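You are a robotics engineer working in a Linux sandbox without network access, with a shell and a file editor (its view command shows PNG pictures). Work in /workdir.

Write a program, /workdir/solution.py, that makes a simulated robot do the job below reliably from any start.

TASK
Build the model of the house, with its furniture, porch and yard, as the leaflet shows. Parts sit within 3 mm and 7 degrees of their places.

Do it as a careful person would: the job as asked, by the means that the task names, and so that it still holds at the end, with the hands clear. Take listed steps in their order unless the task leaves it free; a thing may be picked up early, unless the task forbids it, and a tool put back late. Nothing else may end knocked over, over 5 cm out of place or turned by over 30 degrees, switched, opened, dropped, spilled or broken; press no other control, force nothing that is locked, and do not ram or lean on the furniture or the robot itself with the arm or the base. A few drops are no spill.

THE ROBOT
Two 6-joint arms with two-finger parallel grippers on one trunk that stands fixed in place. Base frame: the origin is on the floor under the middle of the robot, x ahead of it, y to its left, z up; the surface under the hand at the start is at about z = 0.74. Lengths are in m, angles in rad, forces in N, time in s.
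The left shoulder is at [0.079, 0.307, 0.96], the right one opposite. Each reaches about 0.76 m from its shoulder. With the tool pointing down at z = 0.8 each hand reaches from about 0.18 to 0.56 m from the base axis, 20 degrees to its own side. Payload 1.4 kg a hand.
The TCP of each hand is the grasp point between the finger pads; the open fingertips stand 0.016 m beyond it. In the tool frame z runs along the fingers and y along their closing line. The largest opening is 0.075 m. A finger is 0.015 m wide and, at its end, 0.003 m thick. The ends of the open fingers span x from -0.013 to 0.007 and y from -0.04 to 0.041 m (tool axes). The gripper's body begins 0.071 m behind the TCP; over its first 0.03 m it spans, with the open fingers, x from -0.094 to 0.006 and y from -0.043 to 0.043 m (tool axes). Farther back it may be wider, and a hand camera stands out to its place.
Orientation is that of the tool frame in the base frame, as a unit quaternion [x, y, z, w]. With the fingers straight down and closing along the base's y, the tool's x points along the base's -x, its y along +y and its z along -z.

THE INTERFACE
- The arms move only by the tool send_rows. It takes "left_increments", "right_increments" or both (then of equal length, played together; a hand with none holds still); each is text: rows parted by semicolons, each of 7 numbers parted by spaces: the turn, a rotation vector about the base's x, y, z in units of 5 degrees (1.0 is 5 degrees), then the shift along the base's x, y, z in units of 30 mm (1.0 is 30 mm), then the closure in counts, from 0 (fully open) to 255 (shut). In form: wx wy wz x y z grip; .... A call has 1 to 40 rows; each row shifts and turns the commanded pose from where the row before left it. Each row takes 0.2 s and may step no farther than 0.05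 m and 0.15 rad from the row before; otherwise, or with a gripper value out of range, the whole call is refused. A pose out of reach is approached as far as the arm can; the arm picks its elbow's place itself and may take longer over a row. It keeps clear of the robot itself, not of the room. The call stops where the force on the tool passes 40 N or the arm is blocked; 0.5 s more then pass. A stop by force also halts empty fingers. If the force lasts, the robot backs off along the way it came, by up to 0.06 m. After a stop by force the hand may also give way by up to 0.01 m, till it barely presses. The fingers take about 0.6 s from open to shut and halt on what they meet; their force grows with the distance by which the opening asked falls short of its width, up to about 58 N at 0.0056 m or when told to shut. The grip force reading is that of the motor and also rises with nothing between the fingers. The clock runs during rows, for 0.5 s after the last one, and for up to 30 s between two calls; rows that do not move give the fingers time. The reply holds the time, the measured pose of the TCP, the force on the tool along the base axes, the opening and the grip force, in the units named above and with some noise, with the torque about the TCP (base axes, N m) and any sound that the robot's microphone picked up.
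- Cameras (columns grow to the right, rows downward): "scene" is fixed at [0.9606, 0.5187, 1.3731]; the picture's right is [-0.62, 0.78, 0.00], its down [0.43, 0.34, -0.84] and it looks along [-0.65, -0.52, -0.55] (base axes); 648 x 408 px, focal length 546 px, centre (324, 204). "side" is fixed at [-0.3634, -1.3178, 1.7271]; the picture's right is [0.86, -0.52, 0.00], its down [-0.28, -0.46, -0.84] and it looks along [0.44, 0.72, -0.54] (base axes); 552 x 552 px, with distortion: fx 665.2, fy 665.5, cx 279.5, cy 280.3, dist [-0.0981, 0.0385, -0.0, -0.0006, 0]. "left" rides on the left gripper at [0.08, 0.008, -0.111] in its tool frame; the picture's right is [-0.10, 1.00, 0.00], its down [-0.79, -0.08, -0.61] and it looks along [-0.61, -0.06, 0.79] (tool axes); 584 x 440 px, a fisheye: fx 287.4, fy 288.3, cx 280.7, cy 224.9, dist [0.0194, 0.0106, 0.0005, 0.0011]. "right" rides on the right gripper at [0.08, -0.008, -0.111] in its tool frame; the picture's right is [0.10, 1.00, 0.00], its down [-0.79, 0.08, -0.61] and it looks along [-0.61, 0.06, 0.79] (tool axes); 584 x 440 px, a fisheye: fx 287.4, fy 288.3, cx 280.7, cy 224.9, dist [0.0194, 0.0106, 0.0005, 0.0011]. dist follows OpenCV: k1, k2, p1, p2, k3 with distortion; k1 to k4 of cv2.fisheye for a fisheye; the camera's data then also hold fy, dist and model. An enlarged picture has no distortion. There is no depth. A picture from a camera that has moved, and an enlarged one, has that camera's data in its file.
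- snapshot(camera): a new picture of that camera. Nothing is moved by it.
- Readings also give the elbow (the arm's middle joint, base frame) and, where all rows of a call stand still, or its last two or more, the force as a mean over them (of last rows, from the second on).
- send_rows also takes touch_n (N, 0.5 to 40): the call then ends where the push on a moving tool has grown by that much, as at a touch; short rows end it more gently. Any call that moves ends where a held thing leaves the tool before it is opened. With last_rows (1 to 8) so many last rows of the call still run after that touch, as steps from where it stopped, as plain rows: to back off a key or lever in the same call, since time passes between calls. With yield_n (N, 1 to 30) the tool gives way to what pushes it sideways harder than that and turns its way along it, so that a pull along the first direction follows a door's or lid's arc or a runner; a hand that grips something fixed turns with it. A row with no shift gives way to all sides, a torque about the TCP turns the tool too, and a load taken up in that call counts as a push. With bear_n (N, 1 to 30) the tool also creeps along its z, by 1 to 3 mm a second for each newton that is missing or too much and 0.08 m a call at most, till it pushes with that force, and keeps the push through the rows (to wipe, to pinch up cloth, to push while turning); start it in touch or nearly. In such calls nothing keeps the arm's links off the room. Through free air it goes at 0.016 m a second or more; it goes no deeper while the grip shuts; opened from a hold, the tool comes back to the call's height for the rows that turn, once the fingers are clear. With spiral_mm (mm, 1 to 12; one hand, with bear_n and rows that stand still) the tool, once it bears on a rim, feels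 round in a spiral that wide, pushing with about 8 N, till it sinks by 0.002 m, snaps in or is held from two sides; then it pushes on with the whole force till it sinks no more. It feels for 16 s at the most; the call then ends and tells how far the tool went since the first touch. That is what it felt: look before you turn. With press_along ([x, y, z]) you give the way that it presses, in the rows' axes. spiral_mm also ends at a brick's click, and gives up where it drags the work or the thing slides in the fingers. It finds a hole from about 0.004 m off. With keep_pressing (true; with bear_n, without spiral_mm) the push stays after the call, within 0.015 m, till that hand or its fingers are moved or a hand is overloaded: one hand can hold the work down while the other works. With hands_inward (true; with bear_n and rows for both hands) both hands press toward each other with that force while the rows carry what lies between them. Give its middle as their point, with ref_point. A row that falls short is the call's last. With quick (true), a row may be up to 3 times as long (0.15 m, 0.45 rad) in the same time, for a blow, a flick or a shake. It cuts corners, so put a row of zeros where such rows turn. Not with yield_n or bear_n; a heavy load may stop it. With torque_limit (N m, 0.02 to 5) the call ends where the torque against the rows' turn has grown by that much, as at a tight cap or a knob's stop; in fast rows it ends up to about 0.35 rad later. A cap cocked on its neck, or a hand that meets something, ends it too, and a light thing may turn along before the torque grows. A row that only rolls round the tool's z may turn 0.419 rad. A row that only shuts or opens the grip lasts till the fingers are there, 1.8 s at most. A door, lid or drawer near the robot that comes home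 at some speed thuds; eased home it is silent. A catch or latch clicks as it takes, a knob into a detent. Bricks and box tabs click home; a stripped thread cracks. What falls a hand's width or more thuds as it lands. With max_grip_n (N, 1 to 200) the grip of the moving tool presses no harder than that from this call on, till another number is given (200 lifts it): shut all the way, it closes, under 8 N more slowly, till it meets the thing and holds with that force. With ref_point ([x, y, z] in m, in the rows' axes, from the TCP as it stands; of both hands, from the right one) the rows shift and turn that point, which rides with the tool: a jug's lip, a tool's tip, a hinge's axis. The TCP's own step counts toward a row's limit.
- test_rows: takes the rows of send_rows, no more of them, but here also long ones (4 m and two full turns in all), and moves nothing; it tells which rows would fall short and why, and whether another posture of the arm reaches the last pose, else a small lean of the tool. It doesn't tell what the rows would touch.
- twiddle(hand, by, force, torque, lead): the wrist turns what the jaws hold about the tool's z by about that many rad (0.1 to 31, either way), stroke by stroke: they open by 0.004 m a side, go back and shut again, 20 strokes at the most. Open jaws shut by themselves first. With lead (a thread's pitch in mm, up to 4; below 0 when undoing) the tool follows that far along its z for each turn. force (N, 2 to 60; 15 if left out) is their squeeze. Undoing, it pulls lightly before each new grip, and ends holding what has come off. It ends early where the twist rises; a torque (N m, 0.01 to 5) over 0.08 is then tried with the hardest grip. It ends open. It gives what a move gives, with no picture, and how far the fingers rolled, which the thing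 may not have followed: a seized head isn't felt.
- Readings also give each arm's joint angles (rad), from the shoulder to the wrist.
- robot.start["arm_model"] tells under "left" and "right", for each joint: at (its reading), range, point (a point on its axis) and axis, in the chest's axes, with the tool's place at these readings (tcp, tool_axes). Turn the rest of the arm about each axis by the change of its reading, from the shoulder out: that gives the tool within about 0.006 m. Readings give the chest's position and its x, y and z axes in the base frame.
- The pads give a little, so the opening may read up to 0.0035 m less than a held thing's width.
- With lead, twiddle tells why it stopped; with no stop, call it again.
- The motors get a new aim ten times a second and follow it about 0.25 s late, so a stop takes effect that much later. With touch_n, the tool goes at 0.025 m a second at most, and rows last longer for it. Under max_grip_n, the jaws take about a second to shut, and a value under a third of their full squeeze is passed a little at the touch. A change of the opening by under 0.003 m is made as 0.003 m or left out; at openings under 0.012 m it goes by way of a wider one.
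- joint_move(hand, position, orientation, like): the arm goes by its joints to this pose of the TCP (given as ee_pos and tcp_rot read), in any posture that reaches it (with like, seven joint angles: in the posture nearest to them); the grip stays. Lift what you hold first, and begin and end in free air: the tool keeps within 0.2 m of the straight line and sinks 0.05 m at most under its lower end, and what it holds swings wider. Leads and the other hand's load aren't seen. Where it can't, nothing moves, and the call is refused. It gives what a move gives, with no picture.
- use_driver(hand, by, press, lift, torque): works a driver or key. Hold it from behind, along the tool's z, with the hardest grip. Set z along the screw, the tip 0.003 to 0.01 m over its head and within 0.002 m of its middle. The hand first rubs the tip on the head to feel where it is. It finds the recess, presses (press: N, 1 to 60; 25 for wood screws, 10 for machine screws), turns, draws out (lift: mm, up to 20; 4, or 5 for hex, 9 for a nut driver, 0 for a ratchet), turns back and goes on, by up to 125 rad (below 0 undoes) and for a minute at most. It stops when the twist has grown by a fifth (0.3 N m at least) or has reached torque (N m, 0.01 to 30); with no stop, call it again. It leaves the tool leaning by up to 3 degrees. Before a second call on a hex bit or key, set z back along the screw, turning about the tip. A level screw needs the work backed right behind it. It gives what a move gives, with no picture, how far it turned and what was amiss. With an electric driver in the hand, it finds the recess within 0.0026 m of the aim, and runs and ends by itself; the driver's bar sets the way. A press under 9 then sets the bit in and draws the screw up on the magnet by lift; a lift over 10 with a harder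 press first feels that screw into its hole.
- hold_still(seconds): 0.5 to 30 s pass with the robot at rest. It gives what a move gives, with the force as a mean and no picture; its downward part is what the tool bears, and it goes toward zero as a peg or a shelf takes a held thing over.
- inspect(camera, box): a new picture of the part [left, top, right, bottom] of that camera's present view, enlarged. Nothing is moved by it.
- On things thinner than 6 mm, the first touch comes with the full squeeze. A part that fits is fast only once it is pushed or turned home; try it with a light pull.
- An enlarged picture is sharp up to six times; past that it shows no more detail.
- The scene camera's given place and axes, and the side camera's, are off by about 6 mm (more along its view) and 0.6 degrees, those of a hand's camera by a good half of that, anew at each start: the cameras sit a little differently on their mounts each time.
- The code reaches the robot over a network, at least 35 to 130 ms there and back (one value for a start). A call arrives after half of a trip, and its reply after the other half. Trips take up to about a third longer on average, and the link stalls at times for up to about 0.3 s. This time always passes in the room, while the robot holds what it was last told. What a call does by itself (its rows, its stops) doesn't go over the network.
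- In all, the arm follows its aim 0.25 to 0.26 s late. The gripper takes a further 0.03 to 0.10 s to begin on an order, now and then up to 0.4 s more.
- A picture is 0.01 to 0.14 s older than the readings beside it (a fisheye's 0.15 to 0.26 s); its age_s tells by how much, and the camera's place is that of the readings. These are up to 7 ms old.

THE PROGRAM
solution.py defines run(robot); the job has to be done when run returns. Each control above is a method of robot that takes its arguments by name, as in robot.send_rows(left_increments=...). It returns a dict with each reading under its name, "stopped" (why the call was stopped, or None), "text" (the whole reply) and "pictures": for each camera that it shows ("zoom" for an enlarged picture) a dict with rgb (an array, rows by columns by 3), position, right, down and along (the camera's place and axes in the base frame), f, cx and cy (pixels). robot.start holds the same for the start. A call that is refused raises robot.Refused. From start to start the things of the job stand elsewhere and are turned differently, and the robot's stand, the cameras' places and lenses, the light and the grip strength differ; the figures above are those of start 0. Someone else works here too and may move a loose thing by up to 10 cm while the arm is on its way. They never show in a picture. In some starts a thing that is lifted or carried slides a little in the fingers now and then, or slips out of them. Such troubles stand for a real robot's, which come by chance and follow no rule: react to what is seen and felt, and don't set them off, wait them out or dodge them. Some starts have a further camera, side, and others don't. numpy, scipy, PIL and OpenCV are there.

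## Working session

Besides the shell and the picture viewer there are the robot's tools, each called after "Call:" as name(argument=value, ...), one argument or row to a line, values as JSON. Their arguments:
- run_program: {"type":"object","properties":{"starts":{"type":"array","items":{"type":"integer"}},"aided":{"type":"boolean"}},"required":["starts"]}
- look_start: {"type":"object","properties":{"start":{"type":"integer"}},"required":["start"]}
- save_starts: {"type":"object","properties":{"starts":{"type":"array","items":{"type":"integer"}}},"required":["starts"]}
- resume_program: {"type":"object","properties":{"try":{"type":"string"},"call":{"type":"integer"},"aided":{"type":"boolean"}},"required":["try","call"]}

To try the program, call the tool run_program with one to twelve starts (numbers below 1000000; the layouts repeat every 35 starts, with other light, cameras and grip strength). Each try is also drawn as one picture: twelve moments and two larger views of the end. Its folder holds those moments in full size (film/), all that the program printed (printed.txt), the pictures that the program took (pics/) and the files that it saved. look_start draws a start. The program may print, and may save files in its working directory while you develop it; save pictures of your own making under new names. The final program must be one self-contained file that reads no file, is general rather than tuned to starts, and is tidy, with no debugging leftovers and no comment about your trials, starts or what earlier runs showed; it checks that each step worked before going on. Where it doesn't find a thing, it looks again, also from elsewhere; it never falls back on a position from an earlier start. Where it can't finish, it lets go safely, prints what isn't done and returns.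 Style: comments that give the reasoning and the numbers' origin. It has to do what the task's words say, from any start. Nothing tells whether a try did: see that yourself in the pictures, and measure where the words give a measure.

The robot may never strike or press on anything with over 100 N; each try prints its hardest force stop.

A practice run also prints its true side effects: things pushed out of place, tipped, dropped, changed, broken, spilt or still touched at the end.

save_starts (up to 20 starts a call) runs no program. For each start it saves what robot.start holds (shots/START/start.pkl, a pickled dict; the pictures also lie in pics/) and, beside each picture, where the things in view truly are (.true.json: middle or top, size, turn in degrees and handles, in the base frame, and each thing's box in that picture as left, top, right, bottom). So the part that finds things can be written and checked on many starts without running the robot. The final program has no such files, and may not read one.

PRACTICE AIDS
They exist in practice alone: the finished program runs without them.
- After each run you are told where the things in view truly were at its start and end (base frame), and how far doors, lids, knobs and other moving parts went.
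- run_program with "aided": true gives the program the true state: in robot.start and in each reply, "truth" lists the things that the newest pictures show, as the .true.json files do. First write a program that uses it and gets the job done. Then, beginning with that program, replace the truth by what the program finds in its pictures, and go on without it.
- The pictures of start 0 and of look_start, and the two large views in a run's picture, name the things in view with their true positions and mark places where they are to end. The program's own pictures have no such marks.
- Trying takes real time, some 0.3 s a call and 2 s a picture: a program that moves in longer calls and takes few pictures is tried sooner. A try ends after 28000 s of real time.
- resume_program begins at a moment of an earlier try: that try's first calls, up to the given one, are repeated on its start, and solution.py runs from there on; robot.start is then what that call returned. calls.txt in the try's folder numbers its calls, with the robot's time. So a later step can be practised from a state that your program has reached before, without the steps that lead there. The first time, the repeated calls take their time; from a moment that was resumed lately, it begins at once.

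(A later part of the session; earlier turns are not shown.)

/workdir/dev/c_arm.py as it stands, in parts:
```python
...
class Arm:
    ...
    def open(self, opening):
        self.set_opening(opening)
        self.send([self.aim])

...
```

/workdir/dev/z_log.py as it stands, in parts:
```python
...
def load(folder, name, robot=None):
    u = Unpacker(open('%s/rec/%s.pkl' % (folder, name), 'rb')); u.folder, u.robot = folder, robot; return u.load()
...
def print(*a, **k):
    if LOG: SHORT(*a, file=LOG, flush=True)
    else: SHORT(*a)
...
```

View /workdir/v/a1.png

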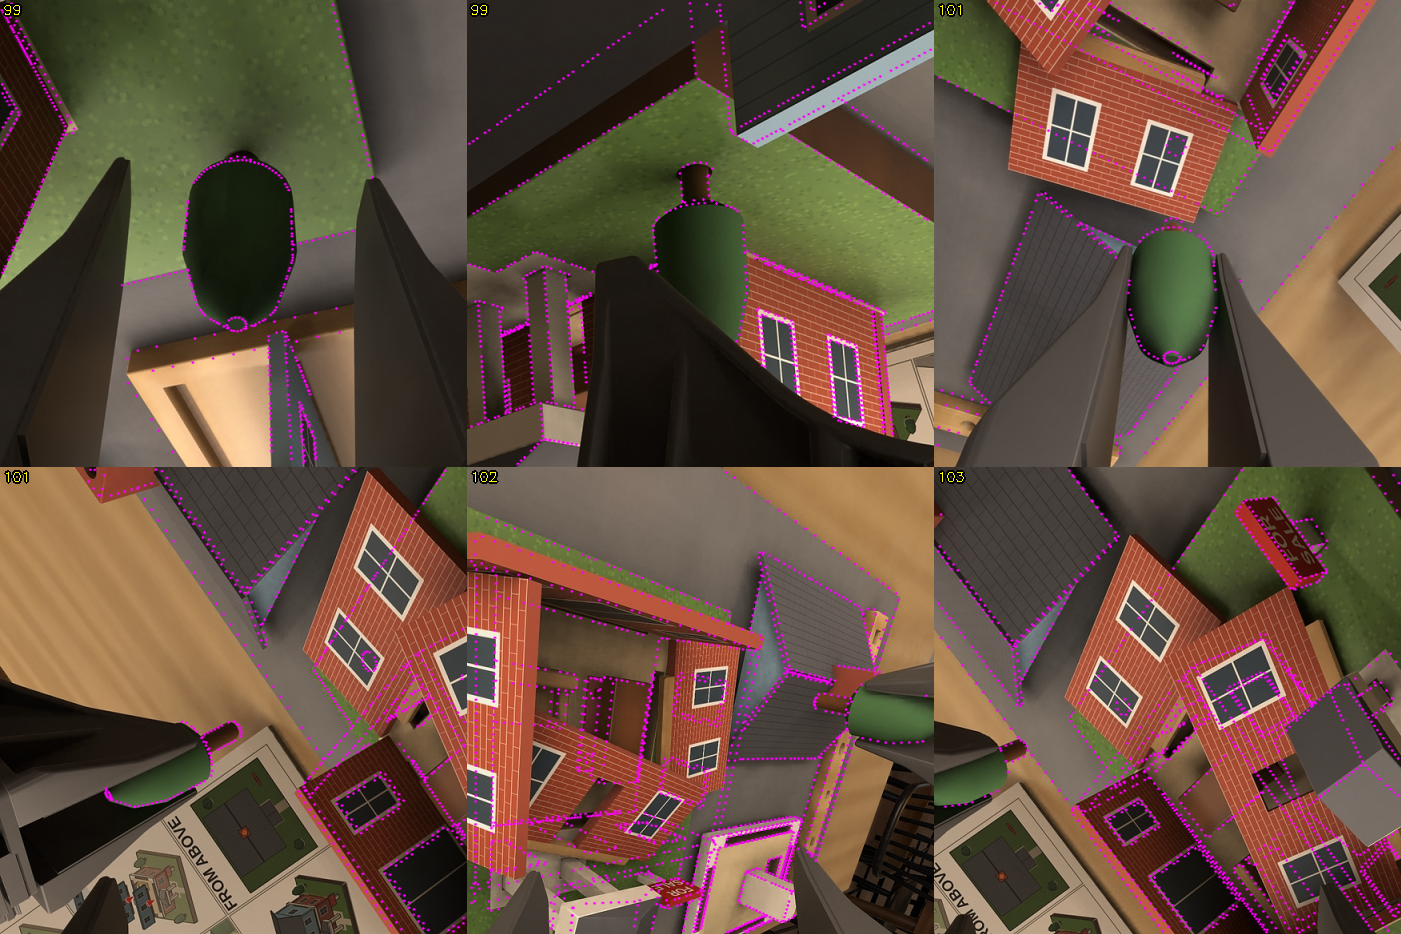

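View /workdir/v/a.png

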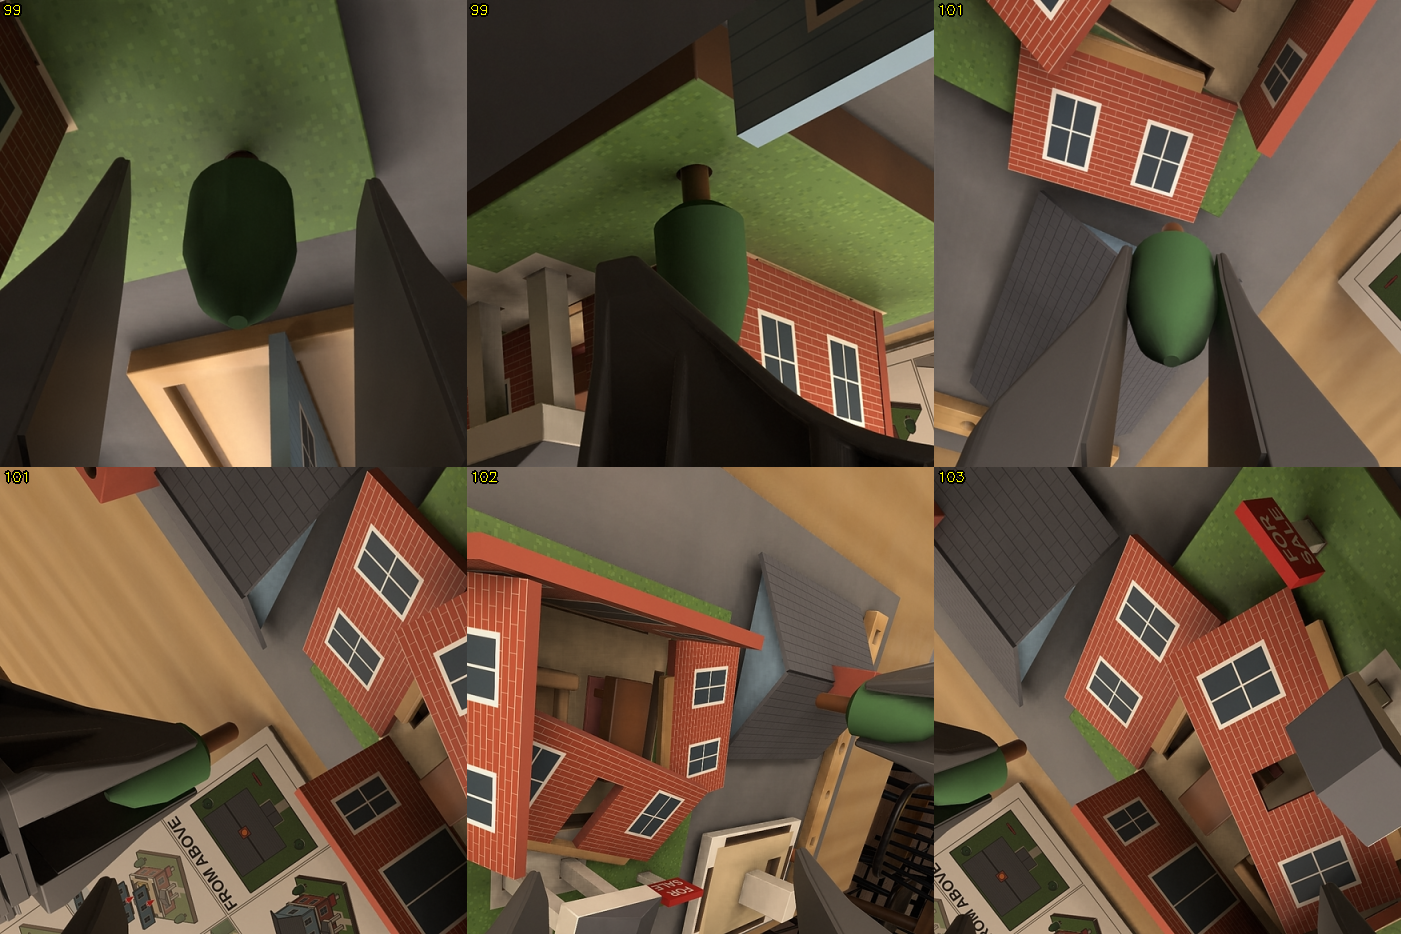

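```bash
cd /workdir/runs/033_start81; sed -n '532,556p' calls.txt | cut -c1-260; ls film; cat /workdir/dev/c8.py; cat /workdir/dev/z_log.py | head -120
```

```text
532 1155.4 s send_rows
533 1157.0 s send_rows
534 1158.0 s send_rows
535 1159.1 s send_rows
536 1161.3 s send_rows
537 1161.3 s inspect
538 1161.4 s inspect
539 1165.5 s send_rows
540 1169.9 s send_rows
541 1171.4 s send_rows
542 1171.5 s inspect
543 1173.9 s send_rows
544 1174.8 s send_rows
545 1176.6 s send_rows
546 1178.4 s send_rows
547 1180.3 s send_rows
548 1185.8 s send_rows
549 1187.6 s send_rows
550 1193.5 s send_rows
551 1193.5 s inspect
552 1193.6 s inspect
553 1193.7 s inspect
554 1205.7 s send_rows
555 1205.7 s inspect
556 1216.5 s send_rows
00_0s.png
01_40s.png
02_95s.png
03_148s.png
04_302s.png
05_430s.png
06_671s.png
07_927s.png
08_1143s.png
09_1349s.png
10_1662s.png
11_1862s.png
import pickle,sys,glob,numpy as np
np.set_printoptions(precision=2,suppress=True,linewidth=200)
for run,c in zip(sys.argv[1::2],sys.argv[2::2]):
    moves,sends=pickle.load(open(glob.glob('/workdir/runs/%s*'%run)[0]+'/rec/moves.pkl','rb'))
    name,k,r=moves[int(c)-1]
    print(run,name,len(list(k.values())[0].split(';'))); print('\n'.join(l[:300] for l in r['text'].split('\n') if 'reach' in l or 'meet' in l))
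    h='left' if 'left_increments' in k else 'right'
    print(moves[int(c)-2][2][h+'_joint angles'], r[h+'_joint angles'])


# ======================= dev only =======================
import pickle, time, io, traceback, weakref, resource
def peak(): return resource.getrusage(resource.RUSAGE_SELF).ru_maxrss // 1024
np.set_printoptions(precision=2, suppress=True, linewidth=200)
def d6(d): return (d / six(1, 1)).round(1)
def p6(T): return '(%.1f %.1f %.1f yaw %.1f lean %.1f)' % (*(T[:3, 3] / MM), np.degrees(np.arctan2(T[1, 0], T[0, 0])), np.degrees(angle(T[:3, 2], Z)))
def name_of(b): return getattr(getattr(b, 'kind', None), 'name', 'cam' if b.shape in (FIELD, FAR_FIELD) or b.shape is None else 'body').replace(' ', '_')[:9]
SHARED = {n: v for n, v in globals().items() if isinstance(v, (Kind, Body, Shape))}
SHARED |= {n + '.shape': v.shape for n, v in SHARED.items() if isinstance(v, (Kind, Body))}
SHARED |= {'TRUNK%d' % i: b for i, b in enumerate(TRUNK)} | {'LINK%d' % i: b for i, b in enumerate(LINK_SHAPES)} | {'hand%d' % i: hand_shape(i) for i in range(77)}
SHARED_ID = {id(v): n for n, v in SHARED.items()}
class Packer(pickle.Pickler):
    def persistent_id(self, o):
        if isinstance(o, Recorder): return 'ROBOT'
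        if isinstance(o, np.ndarray) and o.ndim == 3 and o.size > 100000: return ('pic', PICS[id(o)][0]) if id(o) in PICS else ('drop', 0)
        return SHARED_ID.get(id(o))
    def reducer_override(self, o):
        if type(o) in CLASSES.values(): return (object.__new__, (type(o),), {k: v for k, v in o.__dict__.items() if k not in ('image', 'claims')} | ({'claims': None, 'claimers': []} if isinstance(o, View) else {}))
        return NotImplemented
class Unpacker(pickle.Unpickler):
    folder, robot = '.', None
    def persistent_load(self, n):
        if n == 'ROBOT': return self.robot
        if isinstance(n, tuple):
            if n[0] != 'pic': return None
            a = cv2.imread('%s/rec/%03d.png' % (self.folder, n[1]))[..., ::-1].copy(); return a
        return SHARED[n]
    def find_class(self, module, name):
        return CLASSES[name] if name in CLASSES else super().find_class(module, name)
CLASSES = {n: v for n, v in globals().items() if isinstance(v, type) and v.__module__ == Body.__module__ and n not in ('Packer', 'Unpacker')}
import sys, types, os
sys.modules['devclasses'] = types.ModuleType('devclasses')
for n, v in CLASSES.items(): v.__module__ = 'devclasses'; setattr(sys.modules['devclasses'], n, v)
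PICS = {}
def dump(o, name):
    with open('rec/%s.pkl' % name, 'wb') as f: Packer(f).dump(o)
def load(folder, name, robot=None):
    u = Unpacker(open('%s/rec/%s.pkl' % (folder, name), 'rb')); u.folder, u.robot = folder, robot; return u.load()
class Recorder:
    def __init__(self, robot):
        os.makedirs('rec', exist_ok=True); self.robot, self.start, self.Refused, self.calls, self.moves, self.t = robot, robot.start, robot.Refused, 0, [], 0
        self.keep(robot.start)
    def keep(self, r):
        self.last = r
        for p in r.get('pictures', {}).values():
            p['rgb'] = np.asarray(p['rgb']); n = LAST['pics'] = LAST.get('pics', -1) + 1; PICS[id(p['rgb'])] = (n,); weakref.finalize(p['rgb'], PICS.pop, id(p['rgb']), None); cv2.imwrite('rec/%03d.png' % n, p['rgb'][..., ::-1])
    def __getattr__(self, name):
        def call(**k):
            r = getattr(self.robot, name)(**k); self.calls += 1; self.keep(r)
            self.moves.append((name, k, {a: b for a, b in r.items() if a != 'pictures'}))
            extra = [l for l in r['text'].split('\n') if any(w in l.lower() for w in ('sound', 'hear', 'thud', 'click'))]
            if r['stopped'] or extra: both('  !! call', self.calls, r['stopped'], extra)
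            return r
        return call
def wrap(owner, name):
    def deco(f):
        old = owner[name] if isinstance(owner, dict) else getattr(owner, name)
        new = lambda *a, **k: f(old, *a, **k)
        owner.__setitem__(name, new) if isinstance(owner, dict) else setattr(owner, name, new)
    return deco
LAST = {}
SHORT = print
LOG = None
def print(*a, **k):
    if LOG: SHORT(*a, file=LOG, flush=True)
    else: SHORT(*a)
def both(*a): SHORT(*a); LOG and print(*a)
@wrap(globals(), 'fit')
def _(old, pairs, others, priors, reach):
    pairs = list(pairs); bodies = dict.fromkeys(b for v, b in pairs); m, c = old(pairs, others, priors, reach)
    LAST.update(m=m, c=c, d={b: difference(b.local, T) for b, (T, _) in priors.items()}, s={b: support(m, b) for b in bodies}, k={b: sum(x.count for x in m if x.body is b) for b in bodies}); return m, c
def calls(self): return getattr(self.robot, 'calls', 0)
@wrap(Scene, 'measure')
def _(old, self, views, subject=None, doubt=None, keep=(), reach=3 * MM):
    n = [PICS.get(id(v.rgb), (-1,))[0] for v in views]; t = time.time(); before = set(self.doubtful)
    LAST['n'] = LAST.get('n', 0) + 1
    if LOG: dump((self, (views, subject, doubt, keep, reach)), 'm%03d' % LAST['n'])
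    ok = old(self, views, subject, doubt, keep, reach)
    print('  m%d c%d p%s %s %.1fs' % (LAST['n'], calls(self), n, 'ok' if ok else 'FAILED', time.time() - t), *('%s %.2f/%d' % (name_of(b), s, LAST['k'][b]) for b, s in LAST['s'].items() if b is subject or (b is self.base and s) or (LAST['k'][b] > 60 and s < .4)),
          '|', *('%s%s' % (name_of(b), d6(d)) for b, d in LAST['d'].items() if b is subject or b.shape in (FIELD, FAR_FIELD) or b.shape is None), *(['DOUBT'] + ['%s:%.2f' % (name_of(b), self.doubts[b]) for b in set(self.doubtful) - before] if set(self.doubtful) - before else []))
    return ok
@wrap(Scene, 'inspect')
def _(old, self):
    print(' INSPECT c%d' % calls(self)); LAST['refits'] = True
    try: old(self)
    finally: LAST['refits'] = False
@wrap(Scene, 'refit')
def _(old, self, views, part, doubt):
    T = part.T; s = old(self, views, part, doubt)
    if LAST.get('refits'): print('   refit', name_of(part), '%.2f' % s, d6(difference(part.T, T)), *('misfit %.1f %.1f' % tuple(np.divide(seat.misfit(part), (MM, DEG))) for seat in self.seats if self.sitter(seat) is part))
    return s
@wrap(Scene, 'locate')
def _(old, self, view, bodies, prior, reach):
    LAST['best'] = []; log = []; inner = globals()['best_fit']
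    def spy(pairs, others, body, cov): log.append(support(LAST['m'])); log.append(nudged(prior[0], LAST['d'][body])); return inner(pairs, others, body, cov)
    globals()['best_fit'] = spy
    try: r = old(self, view, bodies, prior, reach)
    finally: globals()['best_fit'] = inner
    if log and LAST['best'][0] > log[0] + .04: print('   locate %.2f -> %.2f' % (log[0], LAST['best'][0]), d6(difference(view.camera.local, log[1])))
    if view.camera.shape is FAR_FIELD: print('   fixed %.2f' % r, d6(difference(view.camera.local, prior[0])))
    return r
@wrap(Scene, 'find_leaflet')
def _(old, self, views):
    old(self, views); print('  leaflet', p6(inv(self.tray.T) @ self.leaflet.T), 'found' if self.leaflet.parent is None else 'NOT FOUND')
@wrap(Scene, 'check_holders')
def _(old, self, views):
    if LOG: dump((self, views), 'holders')
    old(self, views)
@wrap(Handler, 'way_in')
def _(old, self, *a):
    T = old(self, *a)
    if length(T[:3, 3]) > 1e-5: print('   way_in', (T[:3, 3] / MM).round(1))
    return T
@wrap(Handler, 'reseat')
def _(old, self, seat, part):
    m = lambda: '%.1f %.1f' % tuple(np.divide(seat.misfit(part), (MM, DEG)))
    both(' RESEAT c%d' % calls(self), name_of(part), m()); LAST['seat'] = seat, seat.way_round(part), part
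    try: return old(self, seat, part)
```

```bash
cd /workdir/dev; cat c_arm.py
```

```text
# ----------------------------------------------------------------------------------------------
# The arms. Link lengths are those of robot.start["arm_model"]; the locked third joint is left out.
# ----------------------------------------------------------------------------------------------

SIDES = {'left': 1, 'right': -1}
DOWN = np.diag([-1.0, 1.0, -1.0])       # the tool pointing straight down
WRIST = np.array([-0.044, 0, -0.1663])  # where the last two axes meet, in the tool's frame
# The joints' ranges less 0.08 rad, since the controller cuts rows short 0.04 rad before the ends.
# The elbow also keeps 0.3 rad from straight (0.24), where the arm gets weak and unsteady.
LOWEST = np.array([-1.4, -1.45, 0.55, -1.45, 0.3, -1.98])
HIGHEST = np.array([1.9, 1.98, 2.85, 1.45, 2.84, 1.98])
LEVERS = np.array([0.45, 0.45, 0.35, 0.25, 0.2, 0.12])  # about how far the hand's parts go per radian
WIDEST = 0.075
PARKED = np.array([-0.6, -0.05, 1.85, 1.3, np.pi / 2, 0])  # an idle arm waits high up, out to its own side

# A finger's sections, measured with the other hand's camera: height above the TCP, front and back
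# along the tool's x, and the outer face's distance from half the opening.
FINGER = np.array(((-15.2, 6.4, -4, 3), (-4, 7, -15, 5), (7, 7, -25, 6.8), (16, 7, -33, 9.3), (25, 7, -41, 13.3),
                   (42, 7, -57, 20.4), (52, 7, -86.3, 24.5), (60, 7, -92, 24.5)))


def finger_ring(h, opening=0, count=2):
    """Points round a finger at height h. Its inner face leans by 3 degrees, so it pinches with its end."""
    front, back, outer = (np.interp(h, FINGER[:, 0], column) for column in FINGER.T[1:])
    return np.array([(x, opening / 2 + y, -h) for x in np.linspace(front, back, count) for y in (0.049 * (h + 16), outer)])


def finger_solids(opening, sections=len(FINGER)):
    return [Solid(np.vstack([finger_ring(h, opening) for h in pair]) * (1, side, 1))
            for side in (-1, 1) for pair in itertools.pairwise(FINGER[:sections, 0])]


RAIL = Shape([box((-100, 7), 124, (-92, -56))])


@functools.cache
def hand_shape(opening):
    """Fingers (opening in mm), rail, wrist, and the camera on its stalk."""
    return Shape(finger_solids(opening) + RAIL.solids + [lathe(((58, -92), (66, -220)), None, (-44, 0), 8),
                                                         box((-15, 80), 24, (-131, -117)), box((68, 94), 40, (-125, -99))])


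def hand_balls():
    """The hand as balls (x, y, z, radius, side of the finger), with more margin away from the tips."""
    balls = [(x, y * side, z, 1 + 0.04 * (h + 15), side) for side in (-1, 1)
             for h, count in ((-15.2, 3), (-10, 4), (-4, 5), (2, 5), (9, 5), (17, 5), (27, 5), (39, 6), (52, 7))
             for x, y, z in finger_ring(h, 0, count)]
    balls += [(x, y, -77, 20, 0) for x in (-86, -60, -34, -8) for y in (-50, -25, 0, 25, 50)]
    balls += [(-44, 0, z, 38, 0) for z in (-110, -140, -170, -200)]
    balls += [(x, 0, -123, 15, 0) for x in (5, 25, 45, 62)] + [(80, 0, -111, 25, 0)]
    balls = np.array(balls)
    return balls[:, :3] * MM, balls[:, 3] * MM, balls[:, 4:] * Y / 2


HAND_POINTS, HAND_RADII, HAND_SLIDES = hand_balls()


def hand_points(opening):
    return HAND_POINTS + HAND_SLIDES * np.asarray(opening)[..., None, None]


# The upper arm, forearm and wrist link in their joints' frames, as shapes and as rows of balls.
LINK_SHAPES = [Shape([box(*spans)]) for spans in ((70, 80, (-40, 300)), ((-40, 285), 76, (-35, 95)), (80, 80, (-110, 35)))]
LINK_POINTS = [np.linspace(a, b, n) * MM for a, b, n in (((0, 0, 130), (0, 0, 264), 3), ((30, 0, 55), (245, 0, 55), 5),
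                                                         ((0, 0, -20), (0, 0, -74), 2))]
LINK_RADIUS = 0.055
# The robot's own platform, shoulders and mast.
TRUNK = [Body(Shape([solid]), np.eye(4)) for solid in (
    box((-200, 156), 960, (700, 855)), *(lathe(((122, 850), (122, 1010)), None, (60, y), 12) for y in (-300, 300)),
    lathe(((90, 850), (90, 1600)), None, (-35, 0), 8))]


class Keepout(Body):
    """A part of the robot where its controller believes it to be, which can be centimetres off the truth."""
    MARGIN = 9 * MM  # what the controller keeps clear, as test_rows tells


def link_frames(side, q, stretch=np.zeros(3)):
    """The frames of the six joints and of the tool."""
    q, s = np.moveaxis(q, -1, 0), np.moveaxis(stretch, -1, 0)[..., None]
    steps = ((2, -side * q[0], (0.06, 0.3 * side, 0.96)),
             (1, q[1], 0.02 * X + s[0] * Y),
             (1, q[2] - np.pi / 2, (0.264 + s[1]) * Z),
             (1, q[3] - np.pi / 2, (0.245 + s[2]) * X + 0.06 * Z),
             (0, side * (q[4] - np.pi / 2), -0.074 * Z),
             (2, side * q[5], (0, 0, 0)))
    frames = list(itertools.accumulate((pose(about(axis, radians), shift) for axis, radians, shift in steps), np.matmul))
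    return frames + [frames[-1] @ pose(DOWN, -DOWN @ WRIST)]


def joints_for(side, T):
    """Joint angles for a tool pose. Out of reach, the elbow's angle comes out below its range."""
    x, y, z = np.moveaxis(apply(T, WRIST) - (0.06, 0.3 * side, 0.96), -1, 0)
    azimuth = np.arctan2(y, x)
    M = about(2, -azimuth) @ T[..., :3, :3] @ DOWN
    pitch, roll = np.arctan2(M[..., 0, 2], M[..., 2, 2]), np.arctan2(M[..., 1, 0], M[..., 1, 1])
    swing = -np.arcsin(np.clip(M[..., 1, 2], -1, 1))
    r, z = np.hypot(x, y) - 0.02 + 0.074 * np.sin(pitch), z + 0.074 * np.cos(pitch)
    upper, fore = 0.264, np.hypot(0.245, 0.06)
    bend = np.arccos(np.clip((r * r + z * z - upper ** 2 - fore ** 2) / (2 * upper * fore), -1, 1))
    shoulder = np.arctan2(r, z) - np.arctan2(fore * np.sin(bend), upper + fore * np.cos(bend))
    elbow = bend + np.arctan2(0.06, 0.245)
    return np.stack([-side * azimuth, shoulder, elbow, pitch + np.pi - shoulder - elbow,
                     side * swing + np.pi / 2, side * roll], -1)


def slack(q):
    """How far (rad) the nearest joint is from the end of its range; negative beyond it."""
    return np.minimum(q - LOWEST, HIGHEST - q).min(-1)


def read_tool(reply, name):
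    return pose(Rotation.from_quat(reply[name + '_tcp_rot']).as_matrix(), reply[name + '_ee_pos'])


def read_joints(reply, name):
    """The joint angles come rounded to 1 mrad; the TCP's place, good to 0.1 mm, sharpens them."""
    q = np.delete(reply[name + '_joint angles'], 2)
    tools = link_frames(SIDES[name], q + np.vstack([np.zeros(6), 1e-5 * np.eye(6)]))[-1]
    weights = 1 / six(0.035, 0.06)
    J = difference(tools[1:], tools[0]).T / 1e-5 * weights[:, None]
    return q + np.linalg.solve(J.T @ J + np.eye(6) / 0.3e-3 ** 2, J.T @ (difference(read_tool(reply, name), tools[0]) * weights))


# What a hand's camera mostly looks at, in its own frame; and the fixed camera.
FIELD, FAR_FIELD = Shape([box(160, 160, (180, 300))]), Shape([box(250, 250, (900, 1100))])


def camera_pose(picture):
    u, _, v = np.linalg.svd(np.c_[picture['right'], picture['down'], picture['along']])
    return pose(u @ v, picture['position'])


class Calibration:
    """Where a hand's camera truly is for given joint readings: a Kalman filter fed by the pictures.

    The unknowns: the stand of the arm, the joints' zeros, their sag under the arm's weight, their
    play, three link lengths, the camera's mount, and a drift that is forgotten as the joints move.
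    """
    STAND, ZERO, SAG, PLAY, LINKS, MOUNT, DRIFT = (slice(a, b) for a, b in itertools.pairwise((0, 6, 12, 18, 24, 27, 33, 39)))
    WANDER = 0.08 * DEG
    NOISE = spread(0.03, 0.12)

    def __init__(self, side, mount, q):
        self.side, self.mount, self.q = side, mount, q
        self.state, self.play = np.zeros(39), np.zeros(6)
        self.covariance = np.diag(np.r_[
            six((1.2, 1.2, 2), (25, 25, 8)), np.full(6, 2.0) * DEG, np.r_[0, 0.1, 0.15, 0.8, 0.8, 0] * DEG,
            np.full(6, 0.08) * DEG, np.full(3, 1.5) * MM, six(0.5, 3.5), np.full(6, self.WANDER)] ** 2)

    def follow(self, q):
        """Take note of a new reading."""
        step = q - self.q
        self.play = np.clip(self.play + step / (0.12 * DEG), -1, 1)
        keep = np.ones(39)
        keep[self.DRIFT] = np.exp(-np.abs(step) / 0.05 - length(step) / 0.5 - 0.02)
        self.state *= keep
        self.covariance = self.covariance * np.outer(keep, keep) + np.diag((1 - keep ** 2) * self.WANDER ** 2)
        self.q = q

    def weights(self, q):
        """The torque (N m) of the links' weight at each joint, with guessed masses: only its course matters."""
        frames = link_frames(self.side, q)
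        masses = ((1.0, (0, 0, 0.13)), (1.0, (0.12, 0, 0.05)), (0.45, (0, 0, -0.05)), (0.4, (0, 0, -0.02)), (0.7, (0, 0, -0.08)))
        loads = [(mass, apply(frame, centre)) for (mass, centre), frame in zip(masses, frames[1:6])]
        torques = np.zeros(q.shape)
        for j in range(1, 5):
            axis = frames[j][..., :3, 1] if j < 4 else frames[j][..., :3, 0] * self.side
            arm = sum(mass * (centre - frames[j][..., :3, 3]) for mass, centre in loads[j - 1:])
            torques[..., j] = 9.81 * (arm[..., 0] * axis[..., 1] - arm[..., 1] * axis[..., 0])
        return torques

    def frames(self, q, s):
        """The true frames of the links and, last, of the camera, were the unknowns s."""
        true = q + s[..., self.ZERO] + s[..., self.SAG] * self.weights(q) + s[..., self.PLAY] * self.play + s[..., self.DRIFT]
        shoulder = at(60, 300 * self.side, 960)
        stand = nudged(shoulder, s[..., self.STAND]) @ inv(shoulder)
        frames = link_frames(self.side, true, s[..., self.LINKS])
        return [stand @ frame for frame in (*frames[1:4], frames[-1] @ (self.mount @ nudged(np.eye(4), s[..., self.MOUNT])))]

    def predict(self):
        """The camera's pose now, its covariance, and its derivatives by the unknowns."""
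        poses = self.frames(self.q, self.state + np.vstack([np.zeros(39), 1e-5 * np.eye(39)]))[-1]
        J = difference(poses[1:], poses[0]).T / 1e-5
        return poses[0], J @ self.covariance @ J.T + self.NOISE, J

    def learn(self, seen, covariance):
        """Take over the pose and covariance that a fit made of the prediction."""
        T, expected, J = self.predict()
        gain = self.covariance @ J.T @ np.linalg.inv(expected)
        self.state += gain @ difference(seen, T)
        self.covariance -= gain @ (expected - covariance) @ gain.T
        self.covariance = (self.covariance + self.covariance.T) / 2


class Arm:
    """One arm: where it truly is, what it holds, and how it is moved."""
    # About how far (rad) each joint stays behind its command by friction, seen in slow sweeps.
    DEAD_BAND = np.array([1.5, 5.5, 3, 4.5, 3.5, 3]) * 1e-3
    EMPTY = 1.5 * MM  # the thinnest part has 5 mm, and the pads give by 3.5 mm at most
    STRAIN = 15 * MM  # in free air, friction changes the tool's lag by up to 13 mm; more means that it presses

    def __init__(self, robot, name):
        self.robot, self.name, self.side = robot, name, SIDES[name]
        self.q = self.aim = read_joints(robot.start, name)
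        self.grip, self.load, self.other, self.trend = 0, None, None, np.zeros(6)
        self.hand = Body(None, None)
        self.free_lag = self.lag  # as it was after the last way through free air
        self.trail = [self.q]  # the corners of its last ways
        self.wary = 0  # a further margin, after the controller has cut a move short
        self.forget()
        self.take_reading(robot.start)

    def forget(self):
        """Back to what the robot says of itself."""
        mount = inv(read_tool(self.robot.start, self.name)) @ camera_pose(self.robot.start['pictures'][self.name])
        self.calibration, self.hand.local = Calibration(self.side, mount, self.q), inv(mount)
        self.update()

    def take_reading(self, reply):
        self.q, self.opening = read_joints(reply, self.name), reply[self.name + '_opening']
        self.calibration.follow(self.q)
        self.hand.shape = hand_shape(round(self.opening / MM))
        self.update()

    def update(self):
        """A new body for the camera, so that older pictures keep the pose they were taken from."""
        *links, camera = self.calibration.frames(self.q, self.calibration.state)
        self.hand.parent = self.camera = Body(FIELD, camera)
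        self.links = [Body(shape, T) for shape, T in zip(LINK_SHAPES, links)]

    @property
    def parked(self):
        return np.allclose(self.q, PARKED, atol=0.06)

    @property
    def lag(self):
        """How far the joints are behind their command, less friction's share: by weight, or by what is in the way."""
        return self.aim - self.q - self.DEAD_BAND * self.trend

    @property
    def cargo(self):
        """Points all over what it holds, in the tool's frame."""
        return apply(self.load.local, self.load.shape.skin(8 * MM)) if self.load else None

    def cameras(self, q):
        """The true pose of the camera at these readings."""
        return self.calibration.frames(q, self.calibration.state)[-1]

    def tool(self, q):
        return self.cameras(q) @ self.hand.local

    def joints(self, T, rounds=3):
        """The readings at which the tool truly stands at T."""
        q = joints_for(self.side, T)
        for _ in range(rounds):
            q = joints_for(self.side, link_frames(self.side, q)[-1] @ inv(self.tool(q)) @ T)
        return q

    def bodies(self, q=None, opening=None):
        """The links and the hand, as they are or as they would be; truly, and then by the readings."""
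        q, opening = (self.q, self.opening) if q is None else (q, opening)
        shapes = [*LINK_SHAPES, hand_shape(round(min(opening, WIDEST) / MM))]
        *links, camera = self.calibration.frames(q, self.calibration.state)
        read = link_frames(self.side, q)
        return [*map(Body, shapes, [*links, camera @ self.hand.local]), *map(Keepout, shapes, [*read[1:4], read[-1]])]

    def clearances(self, q, opening, obstacles, load=None):
        """How far the arm and a load (points in the tool's frame) stay from the obstacles, and from what the controller guards."""
        *links, camera = self.calibration.frames(q, self.calibration.state)
        tool, read, hand = camera @ self.hand.local, link_frames(self.side, q), hand_points(opening)
        guarded = [body for body in obstacles if isinstance(body, Keepout)]
        real = [body for body in obstacles if not isinstance(body, Keepout)]

        def balls(frames):
            return np.concatenate([apply(T, points) for T, points in zip(frames, LINK_POINTS)], 1)

        truly = [(apply(tool, hand), HAND_RADII, real + TRUNK), (balls(links), LINK_RADIUS, real)]
        truly += [] if load is None else [(apply(tool, load), 0, real + TRUNK)]
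        believed = [(apply(read[-1], hand), HAND_RADII + Keepout.MARGIN, guarded + TRUNK),
                    (balls(read[1:4]), LINK_RADIUS + Keepout.MARGIN, guarded + TRUNK[-1:])]
        return np.stack([np.min([gaps(*check, 0.04).min(1) for check in checks], 0) for checks in (truly, believed)], -1) - (0, self.wary)

    def clearance(self, *arguments):
        return self.clearances(*arguments).min(1)

    def send(self, aims, rest=1, **options):
        """Lead the command through these joint angles, a row each, and then rest some rows."""
        tools = link_frames(self.side, np.vstack([self.aim, *aims] + [aims[-1]] * rest))[-1]
        rows = [' '.join(f'{v:.5f}' for v in step) + f' {self.grip}' for step in difference(tools[1:], tools[:-1]) / six(5, 30)]
        for step in np.diff([self.aim, *aims], axis=0):
            self.trend = np.clip(self.trend + step / self.DEAD_BAND, -1, 1)
        self.aim = aims[-1]
        for start in range(0, len(rows), 40):
            try:
                reply = self.robot.send_rows(**{self.name + '_increments': ';'.join(rows[start:start + 40])}, **options)
                self.take_reading(reply)
                self.other.take_reading(reply)
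                reason = reply['stopped'] or 'out of reach' in reply['text'] and 'a pose was out of reach'
                self.wary = min(self.wary + 6 * MM * ('would meet' in reply['text']), 18 * MM)
            except self.robot.Refused as refusal:
                reason = refusal
            if reason or self.load and self.opening < self.EMPTY:
                # After a stop, or a row that fell short, the command is back where the arm is.
                self.aim, self.trend = self.q, np.zeros(6)
                raise Stopped(self, reason or 'its fingers are empty')

    def follow(self, path, speed=0.04, lag=None):
        """Go along a line of joint readings, at speed metres a row, setting off and arriving gently.

        The command leads by the present lag, or by the one given, and by friction's share. That
        flips where a joint turns back by more than the 2 mrad that it scatters anyway.
        """
        steps = np.diff([self.q, *path], axis=0)
        headings = list(itertools.accumulate(steps / 1e-3, lambda heading, step: np.clip(heading + step, -1, 1), initial=self.trend))
        path = np.vstack([self.aim, path + (self.lag if lag is None else lag) + self.DEAD_BAND * headings[1:]])
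        legs = np.diff(path, axis=0)
        # A row may turn the tool by 0.15 rad at most. Very short rows get lost, so a short move is one row.
        rows = np.r_[0, np.cumsum(np.maximum(np.abs(legs) @ LEVERS / speed, np.abs(legs).sum(1) / 0.14) + 1e-9)]
        count = int(np.ceil(rows[-1])) + 2 * (rows[-1] > 1)
        pace = np.minimum(1, np.minimum(np.arange(1, count + 1), np.arange(count, 0, -1)) / 2)
        marks = np.cumsum(pace) / pace.sum() * rows[-1]
        self.send(np.array([np.interp(marks, rows, column) for column in path.T]).T)

    def glide(self, goal, share=1.0, lag=None):
        """Take the tool to goal, or this share of the way, in a straight line. Says whether it went freely."""
        start = self.hand.T
        self.follow(self.joints(nudged(start, np.linspace(0, share, 9)[1:, None] * difference(goal, start))), 0.016, lag)
        # Move after move against something would build up a hard push, so the command is taken back.
        pressing = self.miss(self.tool(self.q + self.lag - self.free_lag)) > self.STRAIN
        if pressing:
            self.follow([self.q], 0.016, self.free_lag)
        return not pressing

    def miss(self, goal):
        """How far the fingertips and the load are from where goal has them. Height counts for less."""
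        points = np.vstack([Z * Kind.PINCH, *([apply(self.load.local, self.load.shape.corners)] if self.load else [])])
        return length((apply(self.hand.T, points) - apply(goal, points)) * (1, 1, 0.6)).max()

    def settle(self, goal, tolerance, tries=4):
        """Each move ends up to some millimetres off, by friction; make up for that by the readings."""
        for _ in range(tries):
            if self.miss(goal) < tolerance or not self.glide(goal, 0.75):
                break

    def set_opening(self, opening):
        """Takes effect with the next move."""
        self.grip = int(round(255 * (1 - min(opening, WIDEST) / WIDEST)))

    def open(self, opening):
        self.set_opening(opening)
        self.send([self.aim])

    def shut(self, force):
        self.grip = 255
        self.send([self.aim], rest=3, max_grip_n=force)
```

```bash
cd /workdir/dev; cat n.py; cat d3.py; cat > e1.py <<'E'
import pickle,sys,glob,numpy as np
np.set_printoptions(precision=3,suppress=True,linewidth=200)
run,c0,c1=sys.argv[1],int(sys.argv[2]),int(sys.argv[3])
moves,sends=pickle.load(open(glob.glob('/workdir/runs/%s*'%run)[0]+'/rec/moves.pkl','rb'))
for c in range(c0,c1+1):
    name,k,r=moves[c-1]
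    if name!='send_rows': print(c,name,k); continue
    h='left' if 'left_increments' in k else 'right'
    print(c,h,len(k[h+'_increments'].split(';')),r['stopped'],np.array(r[h+'_ee_pos']),np.array(r[h+'_joint angles']),r[h+'_ft_force'],r[h+'_opening'],[l[:200] for l in r['text'].split('\n') if not l.startswith(('left_','right_','t:','chest'))][:3])
E
python3 e1.py 033_start81 534 556
```

```text
import os
for f in ['a_geom','b_parts','c_arm','d_fit','e_find','f_plan','g_eyes','h_build','z_log','ntools']:
    if os.path.exists('/workdir/dev/'+f+'.py'): exec(compile(open('/workdir/dev/'+f+'.py').read(),f+'.py','exec'))
exec(open('n.py').read())
sc=load(glob.glob('/workdir/runs/'+sys.argv[1])[0],'s%04d'%int(sys.argv[2]))
if sc.held: sc.held.failures=0
if len(sys.argv)>4: o=sc.arms[int(sys.argv[4])]; o.q=PARKED.copy(); o.update()
class Done(Exception): pass
def nm(b):
    return name_of(b) if hasattr(b,'kind') else type(b).__name__+str(np.round(b.middle*1e3))
def go(arm, goal):
    obs=sc.obstacles(arm.load)+arm.other.bodies()
    print(arm.name,'from',arm.q.round(2),'to',np.round(goal,2),'other',arm.other.q.round(2), 'open',arm.opening,arm.grip, 'wary', arm.wary)
    op=arm.opening if arm.load else max(arm.opening, WIDEST*(1-arm.grip/255))
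    for q in (arm.q,goal):
        c=[(arm.clearances(q[None],op,[o],arm.cargo)[0]*1e3).round(1) for o in obs]
        print(' room',[(nm(o),x.tolist()) for o,x in sorted(zip(obs,c),key=lambda a:a[1].min())[:3]], 'tcp',(arm.tool(q)[:3,3]*1e3).round(), 'slack %.2f'%slack(q))
    t=time.time()
    try: print(' legs',len(route(arm,goal,obs)), '%.1fs'%(time.time()-t))
    except NoWay: print(' noway %.1fs'%(time.time()-t))
    raise Done
sc.go=go
for k in range(int(sys.argv[3])):
    try: sc.advance(sc.seats[len(sc.done)])
    except (Trouble,Done) as e: print(e)
534 right 2 None [0.303 0.    0.811] [ 0.901  0.74   0.     1.494  0.902  1.541 -0.209] [-1.5, -2.1, 0.7] 0.0249 ["right joints allow a turn about the tool's z of: [2.269, -1.92]"]
535 right 2 None [0.303 0.001 0.811] [ 0.902  0.74   0.     1.491  0.902  1.541 -0.209] [-1.4, -0.4, 1.1] 0.0498 ["right joints allow a turn about the tool's z of: [2.269, -1.92]"]
536 right 8 None [ 0.299 -0.012  0.822] [ 0.89   0.66   0.     1.581  0.874  1.541 -0.216] [0.5, 1.9, 0.2] 0.0498 ["right joints allow a turn about the tool's z of: [2.269, -1.92]"]
537 inspect {'camera': 'right', 'box': [179, 125, 366, 312]}
538 inspect {'camera': 'left', 'box': [232, 68, 350, 185]}
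539 right 12 None [ 0.398 -0.111  0.89 ] [ 0.527  0.639  0.     1.333  1.155  1.548 -0.257] [-0.5, 0.8, -1.4] 0.0398 ["right joints allow a turn about the tool's z of: [2.443, -1.745]"]
540 right 19 None [ 0.435 -0.49   0.867] [-0.431  0.817  0.     1.129  1.201  1.573 -0.358] [2.8, -1.1, 0.5] 0.0398 ["right joints allow a turn about the tool's z of: [2.443, -1.745]"]
541 right 5 None [ 0.44  -0.493  0.837] [-0.435  0.862  0.     1.168  1.112  1.567 -0.36 ] [-0.2, 0.0, 0.5] 0.0398 ["right joints allow a turn about the tool's z of: [2.443, -1.745]"]
542 inspect {'camera': 'right', 'box': [166, 59, 388, 281]}
543 right 8 None [ 0.438 -0.492  0.802] [-0.433  0.904  0.     1.236  1.005  1.573 -0.363] [0.4, 0.1, 0.5] 0.0398 ["right joints allow a turn about the tool's z of: [2.443, -1.745]"]
544 right 2 None [ 0.437 -0.492  0.799] [-0.435  0.909  0.     1.239  1.004  1.573 -0.356] [1.3, -0.6, 0.2] 0.0398 ["right joints allow a turn about the tool's z of: [2.443, -1.745]"]
545 right 4 None [ 0.436 -0.491  0.797] [-0.433  0.909  0.     1.248  0.995  1.573 -0.356] [-0.4, 0.4, 0.8] 0.0249 ["right joints allow a turn about the tool's z of: [2.443, -1.745]"]
546 right 6 None [ 0.436 -0.49   0.817] [-0.431  0.881  0.     1.218  1.054  1.574 -0.354] [-0.5, -0.7, -1.1] 0.0249 ["right joints allow a turn about the tool's z of: [2.443, -1.745]"]
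547 right 6 None [ 0.436 -0.49   0.867] [-0.431  0.824  0.     1.115  1.21   1.571 -0.36 ] [-3.5, 1.1, -1.7] 0.0249 ["right joints allow a turn about the tool's z of: [2.443, -1.745]"]
548 right 25 None [ 0.434 -0.21   0.928] [0.119 0.489 0.    1.422 1.246 1.56  1.363] [1.4, -0.5, -0.7] 0.0249 ["right joints allow a turn about the tool's z of: [0.524, -3.491]"]
549 right 6 None [ 0.435 -0.208  0.897] [0.126 0.508 0.    1.518 1.126 1.564 1.379] [0.9, -0.1, 0.5] 0.0249 ["right joints allow a turn about the tool's z of: [0.524, -3.491]"]
550 left 26 None [ 0.271 -0.134  0.986] [1.145 0.113 0.    2.056 0.086 1.897 1.799] [-0.7, 1.2, 0.0] 0.075 ["left joints allow a turn about the tool's z of: [4.014, -0.175]"]
551 inspect {'camera': 'right', 'box': [155, 69, 396, 310]}
552 inspect {'camera': 'left', 'box': [182, 62, 338, 218]}
553 inspect {'camera': 'scene', 'box': [293, 150, 401, 258]}
554 left 40 None [ 0.373 -0.05   0.93 ] [ 0.803  0.175  0.     2.213 -0.098  1.213 -1.82 ] [0.3, -1.0, -0.1] 0.075 ["left joints allow a turn about the tool's z of: [0.175, -4.014]"]
555 inspect {'camera': 'left', 'box': [190, 19, 403, 232]}
556 left 40 None [ 0.285 -0.108  1.015] [1.005 0.119 0.    1.796 0.513 1.658 1.679] [1.4, -3.3, 0.9] 0.075 ["left joints allow a turn about the tool's z of: [3.84, -0.349]"]
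```

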